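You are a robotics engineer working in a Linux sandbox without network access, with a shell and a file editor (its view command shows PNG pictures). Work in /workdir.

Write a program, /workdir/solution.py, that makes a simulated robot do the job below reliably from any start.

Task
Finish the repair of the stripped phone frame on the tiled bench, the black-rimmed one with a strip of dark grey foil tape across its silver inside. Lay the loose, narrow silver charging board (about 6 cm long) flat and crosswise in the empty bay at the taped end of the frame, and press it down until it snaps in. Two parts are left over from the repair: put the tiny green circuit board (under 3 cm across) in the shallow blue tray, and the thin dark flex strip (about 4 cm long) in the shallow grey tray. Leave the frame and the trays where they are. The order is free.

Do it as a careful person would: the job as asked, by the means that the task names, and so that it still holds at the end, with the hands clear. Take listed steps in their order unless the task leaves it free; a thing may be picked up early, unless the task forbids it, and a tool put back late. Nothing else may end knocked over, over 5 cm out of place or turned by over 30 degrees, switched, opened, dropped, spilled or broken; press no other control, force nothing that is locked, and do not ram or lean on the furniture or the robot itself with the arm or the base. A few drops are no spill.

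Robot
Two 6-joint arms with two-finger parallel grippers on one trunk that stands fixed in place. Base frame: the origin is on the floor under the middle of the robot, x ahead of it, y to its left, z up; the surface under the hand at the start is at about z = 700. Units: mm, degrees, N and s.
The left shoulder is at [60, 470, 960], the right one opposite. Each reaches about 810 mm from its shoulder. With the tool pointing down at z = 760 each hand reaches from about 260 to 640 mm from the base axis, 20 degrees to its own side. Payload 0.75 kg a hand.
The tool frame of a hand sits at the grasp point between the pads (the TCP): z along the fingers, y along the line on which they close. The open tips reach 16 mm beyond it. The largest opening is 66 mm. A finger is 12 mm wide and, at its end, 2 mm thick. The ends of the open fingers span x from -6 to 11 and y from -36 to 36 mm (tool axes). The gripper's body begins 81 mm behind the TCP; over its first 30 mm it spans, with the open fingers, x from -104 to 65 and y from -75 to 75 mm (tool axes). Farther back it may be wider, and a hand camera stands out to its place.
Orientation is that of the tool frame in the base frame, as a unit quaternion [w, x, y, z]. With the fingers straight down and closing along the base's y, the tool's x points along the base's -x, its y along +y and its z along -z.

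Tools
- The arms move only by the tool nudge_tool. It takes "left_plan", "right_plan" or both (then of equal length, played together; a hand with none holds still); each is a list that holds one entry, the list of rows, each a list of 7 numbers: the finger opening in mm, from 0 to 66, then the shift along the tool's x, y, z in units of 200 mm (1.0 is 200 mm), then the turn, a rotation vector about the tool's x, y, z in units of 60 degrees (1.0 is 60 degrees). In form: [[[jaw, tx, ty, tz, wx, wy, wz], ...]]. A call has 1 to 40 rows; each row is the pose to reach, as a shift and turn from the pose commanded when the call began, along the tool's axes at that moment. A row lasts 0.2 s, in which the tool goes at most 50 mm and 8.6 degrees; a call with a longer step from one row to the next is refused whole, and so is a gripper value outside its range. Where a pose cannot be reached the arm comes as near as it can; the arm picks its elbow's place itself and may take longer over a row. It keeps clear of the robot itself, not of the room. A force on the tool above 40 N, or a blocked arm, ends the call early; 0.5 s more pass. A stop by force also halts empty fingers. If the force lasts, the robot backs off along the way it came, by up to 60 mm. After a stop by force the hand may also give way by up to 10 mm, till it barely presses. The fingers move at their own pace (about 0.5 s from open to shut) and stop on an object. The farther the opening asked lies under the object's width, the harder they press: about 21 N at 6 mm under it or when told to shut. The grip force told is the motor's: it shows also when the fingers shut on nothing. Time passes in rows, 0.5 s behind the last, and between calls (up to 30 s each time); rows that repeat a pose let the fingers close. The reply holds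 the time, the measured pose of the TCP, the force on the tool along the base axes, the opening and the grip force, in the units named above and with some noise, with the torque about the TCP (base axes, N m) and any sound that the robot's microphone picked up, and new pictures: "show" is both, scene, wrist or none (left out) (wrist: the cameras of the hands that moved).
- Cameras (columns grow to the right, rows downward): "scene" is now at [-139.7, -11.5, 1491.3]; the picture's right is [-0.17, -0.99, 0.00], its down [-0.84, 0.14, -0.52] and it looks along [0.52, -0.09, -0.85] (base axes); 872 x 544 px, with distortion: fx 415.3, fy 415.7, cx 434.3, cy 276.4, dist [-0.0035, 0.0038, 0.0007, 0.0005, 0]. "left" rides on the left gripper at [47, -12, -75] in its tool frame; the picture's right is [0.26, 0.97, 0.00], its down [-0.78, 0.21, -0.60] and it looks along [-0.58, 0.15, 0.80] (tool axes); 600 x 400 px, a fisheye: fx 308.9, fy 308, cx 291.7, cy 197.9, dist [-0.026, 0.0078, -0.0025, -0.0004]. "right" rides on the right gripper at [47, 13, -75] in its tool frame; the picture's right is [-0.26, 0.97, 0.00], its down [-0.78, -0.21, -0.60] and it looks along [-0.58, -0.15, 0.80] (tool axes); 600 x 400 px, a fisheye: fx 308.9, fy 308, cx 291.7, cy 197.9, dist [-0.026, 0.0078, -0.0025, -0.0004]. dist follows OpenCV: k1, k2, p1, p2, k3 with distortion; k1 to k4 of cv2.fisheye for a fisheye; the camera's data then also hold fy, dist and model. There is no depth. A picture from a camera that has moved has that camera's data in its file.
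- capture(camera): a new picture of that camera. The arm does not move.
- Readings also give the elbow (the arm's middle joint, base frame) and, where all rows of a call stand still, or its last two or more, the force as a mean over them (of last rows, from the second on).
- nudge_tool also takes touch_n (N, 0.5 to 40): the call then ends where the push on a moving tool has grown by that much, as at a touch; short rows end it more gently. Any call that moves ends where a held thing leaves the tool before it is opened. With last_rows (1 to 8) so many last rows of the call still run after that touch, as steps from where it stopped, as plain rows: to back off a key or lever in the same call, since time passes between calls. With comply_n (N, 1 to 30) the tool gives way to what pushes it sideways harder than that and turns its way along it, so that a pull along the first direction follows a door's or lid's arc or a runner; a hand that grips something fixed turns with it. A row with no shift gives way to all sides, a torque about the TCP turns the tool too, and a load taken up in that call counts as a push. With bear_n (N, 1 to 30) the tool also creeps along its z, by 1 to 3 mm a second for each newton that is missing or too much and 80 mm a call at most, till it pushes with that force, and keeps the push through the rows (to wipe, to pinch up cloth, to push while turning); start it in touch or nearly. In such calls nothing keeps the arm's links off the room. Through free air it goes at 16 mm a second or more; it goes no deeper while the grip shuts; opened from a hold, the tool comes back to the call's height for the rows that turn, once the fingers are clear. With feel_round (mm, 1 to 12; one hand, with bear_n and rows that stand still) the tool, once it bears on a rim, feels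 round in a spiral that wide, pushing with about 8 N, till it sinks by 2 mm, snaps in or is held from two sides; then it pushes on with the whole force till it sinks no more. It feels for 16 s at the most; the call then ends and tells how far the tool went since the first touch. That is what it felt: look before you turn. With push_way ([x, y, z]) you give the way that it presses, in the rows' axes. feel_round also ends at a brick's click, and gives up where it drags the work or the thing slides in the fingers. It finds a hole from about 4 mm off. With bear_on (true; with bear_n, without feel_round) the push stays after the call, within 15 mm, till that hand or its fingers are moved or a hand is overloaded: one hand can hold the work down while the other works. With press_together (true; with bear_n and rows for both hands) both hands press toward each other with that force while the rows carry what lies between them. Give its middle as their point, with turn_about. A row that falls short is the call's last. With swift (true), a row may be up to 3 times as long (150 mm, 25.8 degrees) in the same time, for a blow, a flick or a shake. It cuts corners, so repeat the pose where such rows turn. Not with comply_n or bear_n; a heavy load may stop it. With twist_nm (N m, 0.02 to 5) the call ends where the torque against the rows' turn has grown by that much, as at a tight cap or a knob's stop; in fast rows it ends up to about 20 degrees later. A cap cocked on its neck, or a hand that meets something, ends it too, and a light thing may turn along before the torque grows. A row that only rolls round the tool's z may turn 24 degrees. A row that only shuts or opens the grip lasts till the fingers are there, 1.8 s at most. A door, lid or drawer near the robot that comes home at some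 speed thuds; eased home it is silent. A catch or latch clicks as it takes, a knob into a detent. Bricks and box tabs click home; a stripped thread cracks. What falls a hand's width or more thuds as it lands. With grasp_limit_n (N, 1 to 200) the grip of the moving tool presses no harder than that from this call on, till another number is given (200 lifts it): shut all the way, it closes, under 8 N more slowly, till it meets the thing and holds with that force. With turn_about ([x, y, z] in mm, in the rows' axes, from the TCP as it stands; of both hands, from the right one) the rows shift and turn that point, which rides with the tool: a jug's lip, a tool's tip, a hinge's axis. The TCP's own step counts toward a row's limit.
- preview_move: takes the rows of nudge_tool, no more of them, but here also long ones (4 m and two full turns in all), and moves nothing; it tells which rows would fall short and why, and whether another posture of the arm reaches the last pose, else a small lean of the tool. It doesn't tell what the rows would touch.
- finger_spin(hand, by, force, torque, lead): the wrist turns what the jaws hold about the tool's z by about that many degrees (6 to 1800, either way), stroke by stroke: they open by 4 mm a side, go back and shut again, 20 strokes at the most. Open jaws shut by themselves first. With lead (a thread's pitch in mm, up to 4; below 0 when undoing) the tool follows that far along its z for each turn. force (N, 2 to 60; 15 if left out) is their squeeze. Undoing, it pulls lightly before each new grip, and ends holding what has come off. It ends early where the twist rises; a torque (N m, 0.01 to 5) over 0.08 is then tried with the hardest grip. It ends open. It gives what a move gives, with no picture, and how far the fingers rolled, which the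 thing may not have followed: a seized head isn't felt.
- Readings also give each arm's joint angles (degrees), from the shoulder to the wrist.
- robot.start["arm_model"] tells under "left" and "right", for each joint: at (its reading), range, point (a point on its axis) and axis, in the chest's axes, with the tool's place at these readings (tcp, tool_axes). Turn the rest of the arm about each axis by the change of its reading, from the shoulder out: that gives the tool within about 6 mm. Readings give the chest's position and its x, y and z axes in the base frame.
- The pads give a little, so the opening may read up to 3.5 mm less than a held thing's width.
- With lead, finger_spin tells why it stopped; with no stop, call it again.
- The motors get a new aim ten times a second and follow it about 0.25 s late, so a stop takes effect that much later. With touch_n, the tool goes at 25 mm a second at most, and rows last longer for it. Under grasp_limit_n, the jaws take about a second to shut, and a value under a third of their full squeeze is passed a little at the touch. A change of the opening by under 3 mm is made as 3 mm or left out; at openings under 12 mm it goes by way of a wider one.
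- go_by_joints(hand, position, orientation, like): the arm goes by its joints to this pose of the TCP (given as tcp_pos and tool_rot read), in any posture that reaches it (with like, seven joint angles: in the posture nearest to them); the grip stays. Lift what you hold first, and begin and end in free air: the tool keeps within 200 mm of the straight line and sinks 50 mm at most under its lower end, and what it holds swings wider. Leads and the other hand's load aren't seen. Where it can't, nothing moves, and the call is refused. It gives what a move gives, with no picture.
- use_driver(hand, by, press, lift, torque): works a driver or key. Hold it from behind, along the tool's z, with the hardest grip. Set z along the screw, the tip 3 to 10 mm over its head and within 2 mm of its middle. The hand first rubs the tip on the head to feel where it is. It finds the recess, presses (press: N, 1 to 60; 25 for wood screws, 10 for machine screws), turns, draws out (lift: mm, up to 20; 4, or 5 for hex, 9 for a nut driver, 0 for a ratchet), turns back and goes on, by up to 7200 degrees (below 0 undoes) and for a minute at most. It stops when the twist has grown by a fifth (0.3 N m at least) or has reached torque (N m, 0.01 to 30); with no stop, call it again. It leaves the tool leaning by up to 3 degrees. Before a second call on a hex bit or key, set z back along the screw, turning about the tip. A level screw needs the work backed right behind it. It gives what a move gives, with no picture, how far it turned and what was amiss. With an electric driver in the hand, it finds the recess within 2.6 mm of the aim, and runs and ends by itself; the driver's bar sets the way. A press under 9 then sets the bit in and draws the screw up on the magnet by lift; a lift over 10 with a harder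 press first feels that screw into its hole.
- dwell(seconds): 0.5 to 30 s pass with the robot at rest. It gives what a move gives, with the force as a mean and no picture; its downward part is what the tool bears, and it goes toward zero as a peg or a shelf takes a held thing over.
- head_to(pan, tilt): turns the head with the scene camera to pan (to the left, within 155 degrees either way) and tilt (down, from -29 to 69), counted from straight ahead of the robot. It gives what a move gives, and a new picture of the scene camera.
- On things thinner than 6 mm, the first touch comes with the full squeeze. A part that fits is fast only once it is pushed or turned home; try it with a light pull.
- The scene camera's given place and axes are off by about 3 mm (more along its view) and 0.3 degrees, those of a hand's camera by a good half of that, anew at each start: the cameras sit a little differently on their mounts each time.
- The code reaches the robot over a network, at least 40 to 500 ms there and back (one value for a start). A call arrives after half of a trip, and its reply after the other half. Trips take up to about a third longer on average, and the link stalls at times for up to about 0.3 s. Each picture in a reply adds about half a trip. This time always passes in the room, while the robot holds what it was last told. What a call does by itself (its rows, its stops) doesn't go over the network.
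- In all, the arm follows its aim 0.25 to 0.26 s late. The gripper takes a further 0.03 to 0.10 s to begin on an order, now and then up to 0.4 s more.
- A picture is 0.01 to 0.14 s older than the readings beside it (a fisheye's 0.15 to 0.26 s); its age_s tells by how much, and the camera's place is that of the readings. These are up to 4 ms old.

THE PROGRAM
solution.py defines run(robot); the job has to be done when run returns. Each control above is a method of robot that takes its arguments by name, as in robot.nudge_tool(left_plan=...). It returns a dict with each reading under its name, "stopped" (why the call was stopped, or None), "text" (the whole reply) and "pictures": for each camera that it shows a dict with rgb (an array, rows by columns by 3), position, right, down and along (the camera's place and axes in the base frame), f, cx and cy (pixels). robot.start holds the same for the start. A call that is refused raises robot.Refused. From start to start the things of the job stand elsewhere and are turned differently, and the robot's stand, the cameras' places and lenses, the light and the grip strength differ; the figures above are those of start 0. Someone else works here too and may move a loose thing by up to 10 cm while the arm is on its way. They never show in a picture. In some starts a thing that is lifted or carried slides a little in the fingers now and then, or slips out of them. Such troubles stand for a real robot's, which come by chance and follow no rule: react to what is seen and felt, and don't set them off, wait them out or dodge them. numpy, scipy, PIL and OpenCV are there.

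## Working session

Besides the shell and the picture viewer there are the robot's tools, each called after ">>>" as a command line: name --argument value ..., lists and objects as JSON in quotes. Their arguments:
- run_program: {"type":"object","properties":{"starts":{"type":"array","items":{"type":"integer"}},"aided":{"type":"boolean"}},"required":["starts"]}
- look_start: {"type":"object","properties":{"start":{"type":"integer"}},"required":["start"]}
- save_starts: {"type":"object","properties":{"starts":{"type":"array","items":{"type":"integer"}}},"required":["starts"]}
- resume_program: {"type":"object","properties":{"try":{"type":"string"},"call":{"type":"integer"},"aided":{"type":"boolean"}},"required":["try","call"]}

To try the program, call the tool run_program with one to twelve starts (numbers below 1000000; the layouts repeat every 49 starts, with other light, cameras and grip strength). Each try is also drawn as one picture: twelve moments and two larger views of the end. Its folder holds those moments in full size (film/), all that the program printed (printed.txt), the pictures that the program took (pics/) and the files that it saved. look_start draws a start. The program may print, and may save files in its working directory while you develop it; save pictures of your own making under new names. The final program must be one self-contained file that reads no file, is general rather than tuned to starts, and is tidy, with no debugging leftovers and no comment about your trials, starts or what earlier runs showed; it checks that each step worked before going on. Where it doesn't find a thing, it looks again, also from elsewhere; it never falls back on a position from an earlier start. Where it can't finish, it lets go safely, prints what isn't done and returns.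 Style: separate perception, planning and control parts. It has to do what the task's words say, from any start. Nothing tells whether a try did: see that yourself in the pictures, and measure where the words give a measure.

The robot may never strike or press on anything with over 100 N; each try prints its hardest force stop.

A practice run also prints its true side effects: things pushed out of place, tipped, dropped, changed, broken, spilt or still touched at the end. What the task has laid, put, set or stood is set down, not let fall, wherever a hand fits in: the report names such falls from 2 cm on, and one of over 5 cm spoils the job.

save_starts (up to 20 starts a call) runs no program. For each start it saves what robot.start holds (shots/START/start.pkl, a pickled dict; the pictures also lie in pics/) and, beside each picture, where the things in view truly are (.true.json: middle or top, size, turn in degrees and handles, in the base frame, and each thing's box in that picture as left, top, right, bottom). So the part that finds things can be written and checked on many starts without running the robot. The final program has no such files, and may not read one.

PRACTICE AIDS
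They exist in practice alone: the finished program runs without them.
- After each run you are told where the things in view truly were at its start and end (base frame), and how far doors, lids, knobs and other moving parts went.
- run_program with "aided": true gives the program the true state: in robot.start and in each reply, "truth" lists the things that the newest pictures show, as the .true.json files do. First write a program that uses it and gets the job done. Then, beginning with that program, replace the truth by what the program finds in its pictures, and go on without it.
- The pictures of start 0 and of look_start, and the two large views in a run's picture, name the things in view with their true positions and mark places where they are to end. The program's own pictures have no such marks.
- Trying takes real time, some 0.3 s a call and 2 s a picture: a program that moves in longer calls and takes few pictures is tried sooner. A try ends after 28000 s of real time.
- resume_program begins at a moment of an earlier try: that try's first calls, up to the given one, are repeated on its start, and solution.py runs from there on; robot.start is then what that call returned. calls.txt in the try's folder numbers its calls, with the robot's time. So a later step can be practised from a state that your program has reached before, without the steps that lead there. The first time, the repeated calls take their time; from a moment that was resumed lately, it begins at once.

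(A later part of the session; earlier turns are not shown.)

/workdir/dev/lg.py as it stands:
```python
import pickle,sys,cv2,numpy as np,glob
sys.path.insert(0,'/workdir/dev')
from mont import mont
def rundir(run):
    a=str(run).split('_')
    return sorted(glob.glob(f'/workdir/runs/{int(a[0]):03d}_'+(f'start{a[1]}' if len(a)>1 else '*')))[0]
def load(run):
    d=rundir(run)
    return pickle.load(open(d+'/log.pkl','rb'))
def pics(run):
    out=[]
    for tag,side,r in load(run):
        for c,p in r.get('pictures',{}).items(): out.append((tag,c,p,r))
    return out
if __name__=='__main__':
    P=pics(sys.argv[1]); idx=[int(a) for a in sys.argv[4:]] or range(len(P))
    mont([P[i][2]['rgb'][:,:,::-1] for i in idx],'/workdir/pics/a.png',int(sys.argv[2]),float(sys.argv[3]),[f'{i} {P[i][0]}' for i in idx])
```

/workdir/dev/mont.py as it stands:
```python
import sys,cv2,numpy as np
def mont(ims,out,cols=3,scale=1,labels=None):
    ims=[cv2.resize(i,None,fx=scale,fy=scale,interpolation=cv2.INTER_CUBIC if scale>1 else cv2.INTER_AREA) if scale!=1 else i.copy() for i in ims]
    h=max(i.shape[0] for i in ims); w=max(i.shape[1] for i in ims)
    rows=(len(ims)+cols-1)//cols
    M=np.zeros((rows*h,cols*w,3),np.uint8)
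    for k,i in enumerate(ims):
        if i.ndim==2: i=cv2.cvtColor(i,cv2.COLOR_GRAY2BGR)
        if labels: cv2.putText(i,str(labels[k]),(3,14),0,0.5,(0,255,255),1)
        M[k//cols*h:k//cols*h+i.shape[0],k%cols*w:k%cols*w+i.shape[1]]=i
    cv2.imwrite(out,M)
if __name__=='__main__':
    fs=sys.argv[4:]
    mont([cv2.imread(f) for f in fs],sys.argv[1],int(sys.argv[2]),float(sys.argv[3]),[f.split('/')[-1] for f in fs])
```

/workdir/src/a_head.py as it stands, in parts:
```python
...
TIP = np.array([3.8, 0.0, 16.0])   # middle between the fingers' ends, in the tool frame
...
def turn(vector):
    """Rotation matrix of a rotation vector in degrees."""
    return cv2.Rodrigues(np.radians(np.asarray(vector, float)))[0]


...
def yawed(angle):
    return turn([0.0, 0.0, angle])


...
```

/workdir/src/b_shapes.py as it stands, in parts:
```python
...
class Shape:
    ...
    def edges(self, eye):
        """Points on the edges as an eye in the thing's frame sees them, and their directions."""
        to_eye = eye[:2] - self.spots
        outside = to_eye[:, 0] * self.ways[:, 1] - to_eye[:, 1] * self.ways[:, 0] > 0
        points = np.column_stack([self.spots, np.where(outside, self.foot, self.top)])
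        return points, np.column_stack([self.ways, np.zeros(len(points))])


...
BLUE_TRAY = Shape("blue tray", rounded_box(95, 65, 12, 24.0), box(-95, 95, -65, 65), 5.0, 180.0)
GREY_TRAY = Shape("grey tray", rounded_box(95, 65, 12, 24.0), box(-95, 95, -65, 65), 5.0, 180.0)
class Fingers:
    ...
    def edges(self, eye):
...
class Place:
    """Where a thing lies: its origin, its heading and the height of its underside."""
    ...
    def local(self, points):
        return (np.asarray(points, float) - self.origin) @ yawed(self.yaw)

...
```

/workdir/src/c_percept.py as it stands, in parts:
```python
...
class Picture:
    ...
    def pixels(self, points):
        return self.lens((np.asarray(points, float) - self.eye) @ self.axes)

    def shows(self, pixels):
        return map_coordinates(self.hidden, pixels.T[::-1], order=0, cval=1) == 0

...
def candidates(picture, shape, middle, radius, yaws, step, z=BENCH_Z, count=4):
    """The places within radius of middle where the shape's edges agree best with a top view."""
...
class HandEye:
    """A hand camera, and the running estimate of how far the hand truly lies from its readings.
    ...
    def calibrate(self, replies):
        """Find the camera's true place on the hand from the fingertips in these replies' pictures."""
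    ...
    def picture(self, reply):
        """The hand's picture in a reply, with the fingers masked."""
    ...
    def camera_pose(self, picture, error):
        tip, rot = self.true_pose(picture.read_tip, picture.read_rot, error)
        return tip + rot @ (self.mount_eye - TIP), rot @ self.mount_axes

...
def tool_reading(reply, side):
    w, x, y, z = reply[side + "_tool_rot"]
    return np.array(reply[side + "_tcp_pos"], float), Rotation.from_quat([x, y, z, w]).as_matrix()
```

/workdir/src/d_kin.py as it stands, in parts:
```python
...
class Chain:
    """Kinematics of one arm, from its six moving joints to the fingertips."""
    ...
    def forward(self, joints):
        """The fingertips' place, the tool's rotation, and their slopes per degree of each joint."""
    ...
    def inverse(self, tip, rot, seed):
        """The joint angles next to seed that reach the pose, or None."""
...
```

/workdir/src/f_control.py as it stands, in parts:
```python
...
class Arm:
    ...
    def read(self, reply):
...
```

>>> run_program --starts '[15]' --aided true

```text
start 15: the program ran to its end; ended at 175 s after 74 calls; force stops 0; side effects: flex cable is still touched; picture: runs/008_start15/film.png
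truly, at the start (base frame, mm): stripped phone frame middle [381.0, -30.0, 703.0], turned 8.0 degrees; small circuit board middle [320.0, 182.0, 701.0], turned 50.0 degrees; board tray top [474.0, 194.0, 702.0], turned -85.0 degrees; black flex strip middle [375.0, -238.0, 701.0], turned -36.0 degrees; scrap tray top [436.0, -359.0, 702.0], turned 166.0 degrees; grey scrap tray middle [436.0, -359.0, 712.0], turned 166.0 degrees; blue board tray middle [474.0, 194.0, 712.0], turned -85.0 degrees; charging board middle [370.0, 30.0, 702.0], turned -90.0 degrees; foil tape tail middle [341.0, -15.0, 702.0], turned to 0.2 degrees (shut 0.0, open 100.0); foil tape tail middle [343.0, -31.0, 702.0], turned to -0.2 degrees (shut 0.0, open 100.0); gold phone back cover middle [809.0, -318.0, 961.0], turned -147.0 degrees; foil tape strip middle [346.0, -51.0, 702.0], turned 8.0 degrees; dark phone frame middle [821.0, -342.0, 955.0], turned -152.0 degrees; empty red can middle [566.0, 354.0, 768.0], turned -132.0 degrees; narrow charger lead tip middle [593.0, -543.0, 703.0], turned 179.0 degrees; wide charger lead tip middle [659.0, -518.0, 703.0], turned 135.0 degrees
truly, at the end (base frame, mm): stripped phone frame middle [381.0, -30.0, 703.0], turned 8.0 degrees; small circuit board middle [322.0, 184.0, 701.0], turned 50.0 degrees; board tray top [474.0, 194.0, 702.0], turned -85.0 degrees; black flex strip middle [380.0, -236.0, 778.0], turned -36.0 degrees; scrap tray top [436.0, -359.0, 702.0], turned 166.0 degrees; grey scrap tray middle [436.0, -359.0, 712.0], turned 166.0 degrees; blue board tray middle [474.0, 194.0, 712.0], turned -85.0 degrees; charging board middle [370.0, 30.0, 702.0], turned -90.0 degrees; foil tape strip middle [346.0, -51.0, 702.0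], turned 8.0 degrees; foil tape tail middle [341.0, -15.0, 702.0], turned to 0.2 degrees (shut 0.0, open 100.0); foil tape tail middle [343.0, -31.0, 702.0], turned to -0.2 degrees (shut 0.0, open 100.0); empty red can middle [566.0, 354.0, 768.0], turned -132.0 degrees; white backlight panel middle [667.0, 226.0, 713.0], turned -128.0 degrees; small ivory phone shell middle [679.0, 201.0, 709.0], turned -95.0 degrees; white tablet back cover middle [681.0, 272.0, 707.0], turned -89.0 degrees; half-peeled display middle [692.0, 254.0, 712.0], turned -122.0 degrees
truly, parts that move: foil tape tail turns from 0 (shut) to 100 (open) degrees: 0.2 at the start, 0.2 to 0.2 on the way, 0.2 at the end; foil tape tail turns from 0 (shut) to 100 (open) degrees: -0.2 at the start, -0.2 to -0.2 on the way, -0.2 at the end; near board catch slides from 0 (shut) to 1 (open) mm: -0 at the start, -0 to -0 on the way, -0 at the end; far board catch slides from 0 (shut) to 1 (open) mm: -0 at the start, -0 to -0 on the way, -0 at the end
```

```bash
cd /workdir; cat runs/008_start15/say.txt; python3 dev/lg.py 8 4 0.6
```

```text
[3] calib True [ 48.44  11.   -75.13]
[6] see grey tray(424.2,-356.3,164.5) 0.93 0.5 [0. 0. 0. 0. 0. 0.] [5.4  3.03 3.03 3.03] tip [ 368.16 -357.89  832.96]
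[8] see grey tray(441.0,-358.2,163.7) 0.73 0.57 [-0.02  0.05  0.63  0.14 -1.23 -0.2 ] [2.78 0.99 0.76 2.14] tip [ 376.48 -239.31  781.9 ]
[8] see flex strip(375.5,-237.3,298.4) 1.0 0.88 [-0.01  0.06  0.47  0.08 -1.21 -0.49] [1.41 0.51 0.63 2.01] tip [ 376.48 -239.3   781.75]
[9] settle right [ 3.81 -0.02  0.79] [ 0.08 -0.54 -0.1 ] [ 0.  -0.4  0.   0.   0.   0. ] [ 8.   4.4 -1.9] None
[10] settle right [-0.44 -2.43 -0.71] [-0.3  -0.05 -0.  ] [ 0.   -0.4  -0.12  0.    0.    0.  ] [ 2.7  2.4 -4.3] None
[11] settle right [ 1.94 -0.07  0.59] [-0.06 -0.32  0.06] [ 0.   -0.4  -0.05  0.    0.    0.  ] [-3.  -2.9 -3.5] None
[12] settle right [ 1.65 -0.51  0.58] [-0.22 -0.36 -0.  ] [ 0.   -0.4  -0.05  0.12  0.   -0.12] [-3.5 -2.  -3.1] None
[13] see flex strip(375.5,-238.0,298.3) 1.0 0.77 [-0.01  0.06  0.51  0.05 -1.24 -0.75] [0.84 0.45 0.64 1.91] tip [ 377.32 -237.69  740.72]
[14] settle right [2.64 0.56 1.34] [-0.03 -0.26 -0.12] [ 0.03 -0.39  0.07  0.23 -0.09 -0.24] [ 5.8  5.7 -2.8] None
[15] settle right [ 0.21 -0.97 -0.06] [-0.13 -0.2   0.04] [ 0.03 -0.39 -0.01  0.23 -0.01 -0.24] [-2.5 -1.4 -2. ] None
[16] settle right [ 1.61 -0.37  0.34] [-0.13 -0.2   0.04] [ 0.03 -0.39  0.07  0.23 -0.04 -0.24] [ 1.5  0.9 -3.6] None
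[17] settle right [-0.05 -1.51 -0.46] [-0.26  0.02  0.03] [ 0.03 -0.39  0.04  0.23 -0.04 -0.24] [-5.3 -4.3 -2.6] None
[18] settle right [1.46 0.04 0.43] [-0.09 -0.35  0.04] [ 0.03 -0.39  0.07  0.23  0.02 -0.36] [ 3.   1.5 -3.5] None
[19] settle right [ 0.04 -1.14  0.64] [-0.36  0.08  0.03] [ 0.03 -0.39  0.07  0.23 -0.1  -0.36] [-3.1 -1.5 -3.3] None
[20] see flex strip(375.4,-238.6,298.0) 1.0 0.78 [-0.04  0.16  0.09 -0.04 -1.27 -0.96] [0.58 0.47 0.66 1.83] tip [ 376.32 -238.37  715.02]
[21] settle right [ 1.99 -0.57  1.93] [ 0.08 -0.4  -0.05] [ 0.08 -0.27  0.04  0.34 -0.05 -0.41] [-2.1 -1.2 -0.8] None
[22] settle right [ 0.62 -0.22  0.13] [-0.06 -0.19  0.2 ] [ 0.08 -0.26  0.04  0.34 -0.05 -0.41] [-0.5 -0.3 -1.1] None
[23] settle right [ 0.07 -0.53  0.33] [-0.1  -0.03  0.2 ] [ 0.08 -0.26  0.04  0.34 -0.07 -0.41] [-7.4 -4.7 -0.9] None
[24] settle right [ 1.42  0.08 -0.57] [-0.06 -0.19  0.2 ] [ 0.08 -0.33  0.12  0.34 -0.04 -0.41] [ 1.8  0.8 -3.1] None
[25] settle right [1.56 0.39 0.93] [-0.02 -0.34  0.2 ] [ 0.08 -0.29  0.12  0.34 -0.04 -0.45] [ 0.5  0.3 -2.1] None
[26] settle right [-0.91 -1.72 -1.17] [-0.43  0.31  0.1 ] [ 0.08 -0.37  0.12  0.34 -0.16 -0.45] [-5.5 -3.6 -2.8] None
[27] see flex strip(375.5,-238.7,297.7) 1.0 0.8 [-0.04  0.16  0.17 -0.1  -1.33 -1.12] [0.53 0.47 0.66 1.75] tip [ 375.   -239.87  714.11]
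[28] settle right [ 0.49 -0.39  0.5 ] [-0.12 -0.24  0.2 ] [ 0.08 -0.32  0.12  0.34 -0.11 -0.45] [-3.6 -2.5 -1.3] None
[29] settle right [ 0.59 -0.39  0.1 ] [-0.12 -0.24  0.2 ] [ 0.08 -0.32  0.12  0.34 -0.11 -0.45] [-2.7 -2.6 -1.4] None
[30] settle right [0.76 0.69 0.23] [ 0.2  -0.17  0.21] [ 0.08 -0.32  0.12  0.29 -0.11 -0.33] [-3.2 -2.1 -0.9] None
[31] settle right [ 0.44 -0.51  0.11] [-0.16 -0.09  0.2 ] [ 0.08 -0.32  0.12  0.41 -0.13 -0.35] [ 3.3  1.5 -1.1] None
[32] settle right [1.63 0.22 0.4 ] [-0.08 -0.4   0.2 ] [ 0.08 -0.32  0.12  0.53 -0.06 -0.45] [ 1.2 -0.5 -2.6] None
[33] settle right [-0.35 -0.33 -0.18] [ 0.1  -0.11  0.21] [ 0.08 -0.32  0.02  0.51  0.06 -0.34] [-3.2 -3.3 -2.5] None
[34] see flex strip(375.5,-238.5,297.6) 1.0 0.83 [-0.09  0.26 -0.27 -0.2  -1.39 -1.26] [0.5  0.47 0.66 1.69] tip [ 375.33 -238.77  704.48]
[35] pressed [1.12 0.46 0.28] [-10.75  -7.86  12.34]
[36] see flex strip(375.4,-238.6,297.7) 1.0 0.76 [-0.13  0.34 -0.34 -0.31 -1.51 -1.26] [0.5  0.47 0.66 1.63] tip [ 376.64 -238.    700.22]
[37] shut 5.4 9.1 [3.44 1.88 0.13] [-2.99 -2.25  9.9 ]
[38] lifted 5.4 {'name': 'black flex strip', 'centre': [379.0, -236.0, 726.0], 'size': [41.0, 20.0, 1.0], 'yaw': -36.0, 'tilt': 0, 'foot_top_z': [725.0, 727.0]}
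[39] lifted 5.4 {'name': 'black flex strip', 'centre': [379.0, -236.0, 777.0], 'size': [41.0, 20.0, 1.0], 'yaw': -36.0, 'tilt': 0, 'foot_top_z': [776.0, 777.0]}
[41] calib True [ 45.05 -11.63 -72.19]
[44] see blue tray(481.5,180.3,-87.7) 0.83 0.37 [0. 0. 0. 0. 0. 0.] [5.3  3.02 3.02 3.02] tip [403.7  191.97 831.  ]
[46] see blue tray(512.5,202.5,-83.7) 1.0 0.41 [0. 0. 0. 0. 0. 0.] [5.53 3.04 3.04 3.04] tip [319.96 181.75 780.28]
[46] see green board(324.1,192.0,41.9) 1.0 0.77 [-0.05  0.    2.17 -0.47 -1.49 -0.41] [1.32 2.04 1.95 2.71] tip [319.91 181.75 782.46]
[47] settle left [ 0.38 -1.77  2.55] [-0.22 -0.09  0.04] [ 0.  -0.4  0.   0.   0.   0. ] [ 1.4 -2.5 -1.5] None
[48] settle left [-0.22 -0.41  1.16] [-0.06 -0.03 -0.32] [ 0.   -0.4  -0.01  0.   -0.03  0.11] [-3.2  1.9 -2.9] None
[49] see green board(322.0,190.9,40.7) 1.0 0.79 [-0.06 -0.04  2.21  0.7  -1.85 -0.54] [0.66 1.37 1.52 2.48] tip [325.12 190.18 741.4 ]
[50] settle left [-0.39 -1.17  1.65] [-0.29 -0.14  0.05] [-0.04 -0.28 -0.08 -0.07  0.03  0.11] [-1.6  0.2 -3.6] None
[51] settle left [ 0.66 -1.02  2.07] [-0.09  0.02  0.16] [-0.04 -0.28  0.   -0.07 -0.09  0.11] [ 3.2 -3.  -2.9] None
[52] settle left [-0.22  0.61  0.47] [ 0.02 -0.03  0.05] [-0.04 -0.28 -0.06 -0.05 -0.08  0.11] [-4.5  4.7 -2.3] None
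[53] settle left [ 0.18 -0.3   0.97] [-0.08  0.02 -0.2 ] [-0.04 -0.28 -0.05 -0.1  -0.13  0.23] [-5.8  4.5 -1.5] None
[54] settle left [ 0.91 -0.55  0.85] [-0.19 -0.19  0.31] [-0.04 -0.28 -0.05 -0.1  -0.07  0.12] [-2.8  3.7 -2.1] None
[55] settle left [ 0.56 -0.91  1.17] [-0.09  0.02  0.05] [-0.04 -0.28  0.02 -0.1  -0.17  0.13] [-1.9  0.  -0.2] None
[56] see green board(320.1,189.2,40.4) 1.0 0.83 [-0.05 -0.08  2.72  1.69 -1.57 -0.63] [0.41 1.01 1.06 2.3 ] tip [324.05 188.64 716.46]
[57] settle left [ 1.82 -1.31  0.69] [-0.25 -0.29 -0.11] [-0.04 -0.27  0.09 -0.08 -0.1   0.17] [ 2.4 -3.2 -1.4] None
[58] settle left [ 0.65 -0.52  0.72] [ 0.1  -0.08 -0.  ] [-0.04 -0.27  0.09  0.02 -0.19  0.06] [-3.8  3.4 -1.9] None
[59] settle left [ 0.81 -0.92  0.29] [-0.25 -0.29 -0.01] [-0.04 -0.27  0.07  0.03 -0.07  0.05] [-2.4  0.7 -2.2] None
[60] settle left [ 1.3  -1.17  0.5 ] [-0.1  -0.24 -0.11] [-0.04 -0.27  0.15  0.1  -0.05  0.05] [-0.2  0.8 -4.2] None
[61] settle left [-1.47  0.87 -0.46] [0.14 0.28 0.36] [-0.04 -0.27  0.1   0.03 -0.11 -0.04] [-6.   6.1 -1.6] None
[62] settle left [ 2.25 -2.18  1.07] [-0.45 -0.45  0.14] [-0.04 -0.27  0.16  0.03  0.01 -0.04] [ 2.1 -1.5 -1.3] None
[63] see green board(319.9,188.8,40.3) 1.0 0.77 [-0.05 -0.08  2.64  2.   -1.49 -0.68] [0.39 0.83 0.92 2.15] tip [323.22 186.21 716.  ]
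[64] settle left [-1.37  1.39 -0.37] [ 0.21  0.09 -0.06] [-0.04 -0.25  0.06  0.09  0.01 -0.08] [-0.3  1.5 -0.6] None
[65] settle left [ 0.98 -1.47  1.01] [ 0.01 -0.06 -0.17] [-0.04 -0.25  0.18  0.09 -0.11 -0.08] [-0.2  0.1 -0.8] None
[66] settle left [-0.56 -0.64 -0.29] [-0.2   0.03  0.19] [-0.04 -0.25  0.14 -0.03 -0.03 -0.08] [-1.4  1.6 -2.8] None
[67] settle left [-0.68  0.21  0.02] [-0.04  0.08  0.09] [-0.04 -0.25  0.14 -0.1  -0.01 -0.08] [-4.6  5.8 -1.8] None
[68] settle left [ 0.16 -0.49  0.01] [-0.09 -0.02 -0.17] [-0.04 -0.25  0.16 -0.1  -0.01  0.02] [-1.9  1.  -0.8] None
[69] settle left [ 0.15 -0.33  0.11] [-0.2   0.03 -0.07] [-0.04 -0.25  0.16 -0.22 -0.01  0.14] [-1.5  0.  -2. ] None
[70] see green board(319.7,188.1,40.3) 1.0 0.84 [-0.05 -0.07  2.8   2.05 -1.41 -0.73] [0.34 0.66 0.75 2.03] tip [321.13 187.38 705.27]
[71] pressed [1.6  0.12 3.07] [-8.63 10.26 19.54]
[72] see green board(319.6,187.8,40.1) 1.0 0.7 [-0.05 -0.07  2.57  2.04 -1.35 -0.73] [0.32 0.58 0.66 1.92] tip [322.21 187.08 702.85]
[73] shut 20.6 4.6 [9.28 7.01 2.34] [ 0.33 12.57 20.17]
[74] lifted 0.0 {'name': 'small circuit board', 'centre': [322.0, 184.0, 701.0], 'size': [28.0, 24.0, 1.0], 'yaw': 50.0, 'tilt': 0, 'foot_top_z': [700.0, 701.0]}
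[75] lifted 0.0 {'name': 'small circuit board', 'centre': [322.0, 184.0, 701.0], 'size': [28.0, 24.0, 1.0], 'yaw': 50.0, 'tilt': 0, 'foot_top_z': [700.0, 701.0]}
```

View /workdir/pics/a.png

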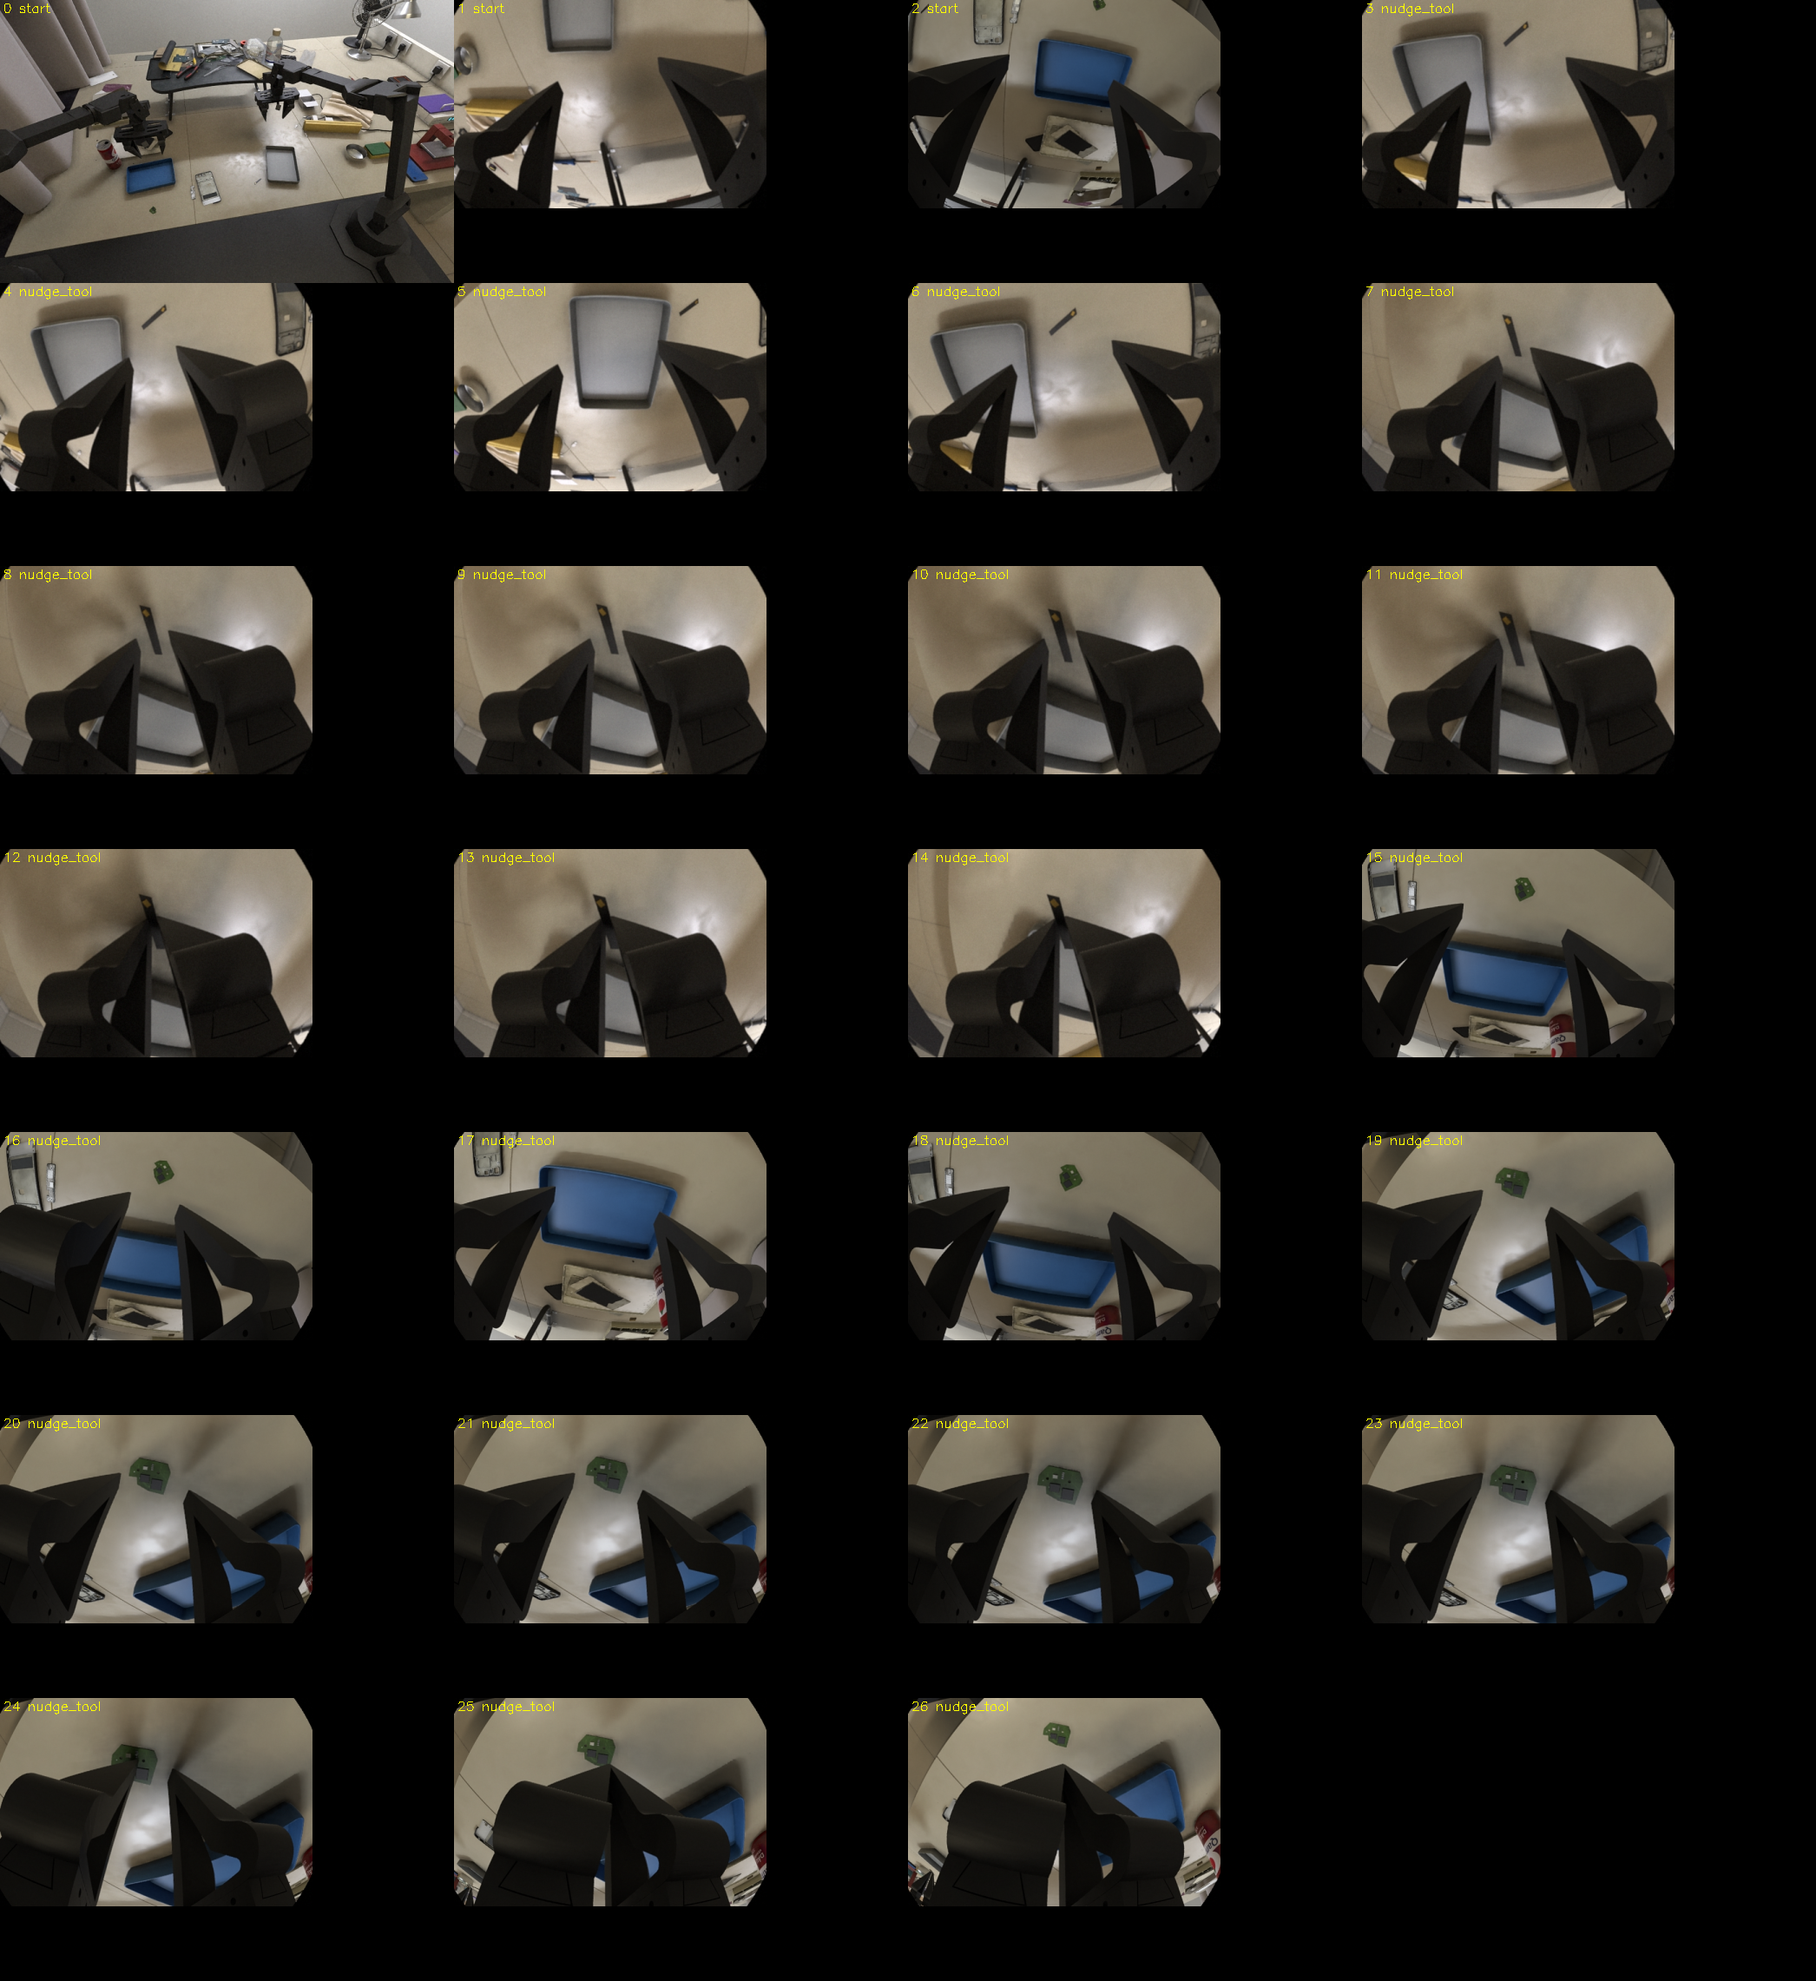

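```bash
cd /workdir; cat > dev/S.py <<'E'
# offline access to the sources
import sys,glob,pickle
sys.path.insert(0,'/workdir/dev')
import types
_m=types.ModuleType('sol'); sys.modules['sol']=_m
_src=''.join(open(f).read() for f in sorted(glob.glob('/workdir/src/[a-z]_*.py')))
exec(compile(_src,'/workdir/dev/_all.py','exec'),_m.__dict__); open('/workdir/dev/_all.py','w').write(_src)
_m.trace=lambda *a:None
from sol import *
from lg import load,rundir,pics
from mont import mont
np.set_printoptions(precision=2,suppress=True,linewidth=220)
def truth(r,name):
    for t in r.get('truth',[]):
        if t['name']==name: return t
def draw(pic,place,col=(0,0,255),im=None,s=1):
    if im is None: im=cv2.resize(pic.rgb[:,:,::-1],None,fx=s,fy=s,interpolation=cv2.INTER_CUBIC)
    pts,_=place.shape.edges(place.local(pic.eye))
    px=pic.pixels(pts@yawed(place.yaw).T+place.origin)
    for p,ok in zip(px,pic.shows(px)):
        cv2.circle(im,tuple((((p+0.5)*s-0.5)*16).astype(int)),12,col if ok else (128,128,128),-1,cv2.LINE_AA,4)
    return im
E
cat > dev/t.py <<'E'
from S import *
L=load(8); st=L[0][2]
for side in ('right',):
    ch=Chain(side,st)
    def rd(r):
        tcp,rot=tool_reading(r,side); told=np.array(r[side+'_joint angles'])[Chain.MOVING]
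        return ch.inverse(tcp+rot@TIP,rot,told),told
    q,_=rd(st); tip,rot,_=ch.forward(q); tcp=tip-rot@TIP; a=q
    for i,(n,kw,r) in enumerate(L[1:],2):
        if side+'_plan' not in kw: continue
        rows=np.array(kw[side+'_plan'][0]); A=[]
        for row in rows:
            R=rot@turn(row[4:]*60); p=tcp+rot@row[1:4]*200
            a=ch.inverse(p+R@TIP,R,a); A.append(a)
        rot,tcp=R,p
        q2,told=rd(r)
        if len(A)>4: print(i,len(A),'peak-q0',A[-2]-q,'dq',q2-q,'peak-q1',A[-2]-q2,'fit-told',q2-told)
        else: print(i,'still',' '*60,q2-q)
        q=q2
E
python3 dev/t.py
```

```text
2 17 peak-q0 [ 16.05  -0.62  29.72   0.21 -29.05  16.15] dq [ 15.85  -1.48  29.22  -0.29 -28.98  16.28] peak-q1 [ 0.2   0.86  0.51  0.5  -0.07 -0.13] fit-told [ 0.04  0.02 -0.   -0.02 -0.05  0.02]
3 6 peak-q0 [ 0.1  -0.22  0.09  0.36  0.1  -0.25] dq [ 0.01 -0.03  0.05 -0.   -0.02  0.01] peak-q1 [ 0.1  -0.19  0.03  0.36  0.13 -0.26] fit-told [ 0.04 -0.01 -0.05 -0.02 -0.07  0.02]
4 6 peak-q0 [ 0.1  -0.19  0.03  0.36  0.13 -0.26] dq [ 0.01  0.04 -0.07 -0.03  0.19  0.03] peak-q1 [ 0.09 -0.23  0.1   0.39 -0.06 -0.28] fit-told [ 0.05  0.03 -0.12 -0.05  0.02  0.05]
5 13 peak-q0 [-16.33 -14.63  14.43   0.52  -0.47 -16.71] dq [-16.27 -13.54  13.82   0.55  -0.72 -16.52] peak-q1 [-0.06 -1.08  0.6  -0.03  0.25 -0.2 ] fit-told [-0.02  0.08 -0.09  0.1   0.   -0.07]
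6 still                                                              [ 0.01 -0.01  0.02  0.   -0.01  0.01]
7 14 peak-q0 [ 16.45  17.   -13.59  -0.3   -2.33  16.34] dq [ 16.27  16.14 -13.16  -0.7   -2.47  16.53] peak-q1 [ 0.18  0.86 -0.42  0.4   0.14 -0.18] fit-told [ 0.06  0.01 -0.04 -0.1   0.03  0.07]
8 still                                                              [ 0.   -0.01 -0.    0.    0.02 -0.  ]
9 18 peak-q0 [-0.57  6.69 -0.31  1.69 -5.15 59.58] dq [-0.66  6.03 -0.2   1.17 -5.19 59.66] peak-q1 [ 0.09  0.65 -0.11  0.52  0.04 -0.09] fit-told [ 0.    0.03 -0.04  0.06 -0.05  0.03]
10 6 peak-q0 [ 0.29 -0.95  0.73  0.52  0.38 -0.32] dq [ 0.08 -0.08  0.63 -0.04  0.07  0.01] peak-q1 [ 0.2  -0.87  0.11  0.56  0.3  -0.34] fit-told [-0.01  0.05 -0.01  0.03  0.02  0.04]
11 6 peak-q0 [ 0.2   0.56 -0.85  0.56  0.3  -0.34] dq [ 0.06  0.04 -0.48  0.05  0.08 -0.04] peak-q1 [ 0.14  0.52 -0.37  0.51  0.22 -0.3 ] fit-told [-0.05  0.09 -0.09  0.08  0.01  0.01]
12 6 peak-q0 [ 0.11 -0.21  0.53  0.51  0.21 -0.3 ] dq [ 0.05 -0.03  0.07 -0.23  0.02  0.29] peak-q1 [ 0.06 -0.18  0.47  0.74  0.19 -0.59] fit-told [ 0.    0.06 -0.03 -0.05  0.03 -0.  ]
13 still                                                              [-0.    0.01 -0.05 -0.    0.04 -0.  ]
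14 7 peak-q0 [-0.22  4.43 -0.52  1.   -3.68 -1.09] dq [-0.18  3.74 -0.45  0.45 -3.29 -0.56] peak-q1 [-0.04  0.7  -0.07  0.54 -0.4  -0.53] fit-told [ 0.02  0.11 -0.14  0.    0.08 -0.07]
15 6 peak-q0 [ 0.19 -0.08  0.89  0.66 -0.49 -0.64] dq [ 0.05 -0.06  0.59 -0.07 -0.42 -0.06] peak-q1 [ 0.14 -0.03  0.31  0.73 -0.06 -0.59] fit-told [ 0.07  0.05 -0.05 -0.17 -0.04  0.18]
16 6 peak-q0 [ 0.07  0.76 -0.61  0.73  0.36 -0.59] dq [-0.05  0.1  -0.36 -0.01  0.26 -0.04] peak-q1 [ 0.11  0.66 -0.24  0.73  0.1  -0.55] fit-told [ 0.02  0.05 -0.01  0.02 -0.08 -0.06]
17 6 peak-q0 [ 0.19 -0.94  0.67  0.73 -0.27 -0.55] dq [-0.    0.01  0.25  0.02  0.   -0.02] peak-q1 [ 0.19 -0.95  0.42  0.72 -0.27 -0.53] fit-told [-0.08  0.06 -0.17  0.04  0.12 -0.08]
18 6 peak-q0 [ 0.19 -1.1  -0.44  0.72 -0.27 -0.53] dq [ 0.09 -0.08 -0.13 -0.11 -0.2   0.18] peak-q1 [ 0.09 -1.02 -0.31  0.82 -0.07 -0.71] fit-told [ 0.01  0.08 -0.1  -0.06 -0.08  0.  ]
19 6 peak-q0 [-0.06  0.35  0.56  0.82  0.33 -0.83] dq [-0.03 -0.02 -0.02  0.03  0.55 -0.05] peak-q1 [-0.03  0.37  0.57  0.8  -0.22 -0.78] fit-told [-0.02  0.07 -0.11 -0.04  0.06 -0.05]
20 still                                                              [-0.01 -0.01  0.08  0.07 -0.43 -0.06]
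21 6 peak-q0 [-0.19 -1.54  0.66  0.88 -0.22 -0.9 ] dq [-0.26 -0.38  0.23  0.24 -0.16 -0.3 ] peak-q1 [ 0.07 -1.16  0.42  0.65 -0.06 -0.6 ] fit-told [ 0.01  0.07 -0.1  -0.04 -0.03 -0.  ]
22 6 peak-q0 [ 0.33  1.12 -0.44  0.75  0.25 -0.65] dq [ 0.15  0.28 -0.05  0.02  0.02 -0.12] peak-q1 [ 0.18  0.84 -0.4   0.74  0.23 -0.54] fit-told [ 0.07  0.06 -0.05 -0.02  0.09  0.08]
23 6 peak-q0 [ 0.06  0.32 -0.11  0.74  0.23 -0.43] dq [-0.02 -0.03  0.02  0.09  0.17 -0.09] peak-q1 [ 0.09  0.35 -0.12  0.65  0.06 -0.34] fit-told [ 0.04  0.02 -0.03  0.07 -0.04 -0.02]
24 6 peak-q0 [ 0.12  0.88 -0.24  0.65 -0.3  -0.2 ] dq [-0.01  0.23 -0.24 -0.09 -0.15  0.06] peak-q1 [ 0.13  0.65 -0.    0.74 -0.15 -0.27] fit-told [ 0.03  0.16 -0.17 -0.02  0.21  0.05]
25 6 peak-q0 [ 0.15 -1.58  0.74  0.74  0.22 -0.34] dq [ 0.06 -0.26  0.1  -0.09  0.01  0.13] peak-q1 [ 0.09 -1.32  0.65  0.83  0.21 -0.48] fit-told [ 0.09  0.1  -0.07 -0.12  0.02  0.18]
26 6 peak-q0 [-0.    0.88  0.65  0.83  0.21 -0.68] dq [-0.06  0.29  0.05  0.04  0.43  0.01] peak-q1 [ 0.06  0.59  0.6   0.79 -0.22 -0.69] fit-told [ 0.03  0.09 -0.12 -0.08  0.15  0.09]
27 still                                                              [-0.04 -0.04  0.03  0.16 -0.19 -0.17]
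28 6 peak-q0 [ 0.08  2.12 -0.51  0.81 -1.8  -0.65] dq [ 0.04  1.3  -0.12 -0.07 -1.59  0.08] peak-q1 [ 0.04  0.83 -0.39  0.88 -0.21 -0.73] fit-told [ 0.03  0.04 -0.11  0.01 -0.02 -0.  ]
29 6 peak-q0 [-0.03  0.88 -0.39  0.88  0.18 -0.73] dq [-0.01  0.07 -0.03  0.   -0.04 -0.01] peak-q1 [-0.02  0.81 -0.36  0.88  0.22 -0.72] fit-told [ 0.02  0.01 -0.05  0.02 -0.06 -0.01]
30 6 peak-q0 [-0.01  0.58 -0.36  0.88  0.22 -0.72] dq [-0.05  0.02 -0.08  0.52 -0.05 -0.48] peak-q1 [ 0.05  0.56 -0.28  0.36  0.26 -0.24] fit-told [-0.03  0.03 -0.03  0.14 -0.11  0.01]
31 6 peak-q0 [0.13 0.16 0.27 0.03 0.26 0.12] dq [ 0.02  0.02 -0.01 -0.43  0.25  0.37] peak-q1 [ 0.11  0.14  0.29  0.46  0.01 -0.26] fit-told [-0.01  0.06 -0.04  0.11  0.04 -0.12]
32 6 peak-q0 [ 0.08 -0.24  0.39  0.86 -0.32 -0.49] dq [ 0.05 -0.02 -0.05 -0.19 -0.23  0.2 ] peak-q1 [ 0.03 -0.22  0.44  1.05 -0.09 -0.7 ] fit-told [ 0.04  0.03 -0.19 -0.08  0.11  0.08]
33 6 peak-q0 [-0.05  0.21  0.63  1.17  0.29 -0.82] dq [-0.07 -0.05  0.33  0.54 -0.13 -0.52] peak-q1 [ 0.02  0.27  0.29  0.62  0.42 -0.3 ] fit-told [ 0.07 -0.02 -0.06 -0.04 -0.02  0.07]
34 still                                                              [ 0.01  0.01 -0.07 -0.    0.05  0.01]
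35 9 peak-q0 [-0.02  2.14 -0.55  0.82 -0.44 -0.59] dq [-0.05  0.87 -0.61  0.1  -0.11 -0.14] peak-q1 [ 0.04  1.27  0.06  0.72 -0.33 -0.45] fit-told [ 0.02  0.06 -0.14  0.06  0.12 -0.07]
36 still                                                              [-0.01  0.01 -0.02 -0.    0.01 -0.01]
37 6 peak-q0 [ 0.05  1.26  0.08  0.72 -0.35 -0.44] dq [-0.1   0.06 -0.11  0.25 -0.51 -0.31] peak-q1 [ 0.15  1.2   0.19  0.46  0.17 -0.13] fit-told [ 0.01  0.03 -0.06  0.01  0.02 -0.08]
38 14 peak-q0 [ 0.09 -5.23  0.94  0.23  3.56 -0.04] dq [ 0.02 -3.94  0.58 -0.23  3.21  0.27] peak-q1 [ 0.06 -1.29  0.36  0.46  0.36 -0.31] fit-told [ 0.04  0.09 -0.09 -0.02  0.03  0.09]
39 12 peak-q0 [ 0.1  -8.47 -0.63  0.18  7.6   0.04] dq [-0.11 -7.26 -0.1   0.06  7.2  -0.11] peak-q1 [ 0.21 -1.22 -0.54  0.12  0.4   0.15] fit-told [-0.07  0.03  0.02  0.14 -0.07 -0.22]
```

```bash
cd /workdir; cat > dev/t2.py <<'E'
from S import *
L=load(8); st=L[0][2]; ims=[]
for side,ci,vi,name,shape in (('right',(1,2),(5,7),'grey scrap tray',GREY_TRAY),('left',(39,40),(43,45),'blue board tray',BLUE_TRAY)):
    E=HandEye(side,st); E.calibrate([L[i][2] for i in ci]); t=truth(st,name)
    for i in vi:
        pic=E.picture(L[i][2])
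        im=draw(pic,Place(shape,*t['centre'][:2],t['yaw']),(0,255,0),s=1.5)
        g=candidates(pic,shape,t['centre'],25,t['yaw']+np.arange(-8,9,2.),2.0)[0]
        pl,fit=E.fit(pic,g,(12,9,7,5,4,3,2,1.5)); print(pl.x,pl.y,pl.yaw,fit.matched,fit.values[:6])
        pic.eye,pic.axes=E.camera_pose(pic,fit.values[:6])
        ims.append(draw(pic,pl,im=im,s=1.5))
mont(ims,'pics/a.png',2)
E
python3 dev/t2.py
```

```text
441.35782888041405 -361.18331505215104 164.66251301077733 0.72 [-0.21  0.07  5.21 -1.32 -0.99  0.5 ]
410.3814778945011 -351.3289380960536 164.53055741772727 0.4939759036144578 [-0.01  0.07 -1.06 -0.87 -0.45  0.13]
484.71061052514244 200.14902357371489 -83.09665957988332 0.8227848101265823 [-0.27  0.16  3.64 -3.11 -2.07  1.85]
451.5046966718004 197.9256198905947 -87.97358747164805 0.33707865168539325 [ 0.14  0.03 -1.3   1.11  2.52  0.43]
```

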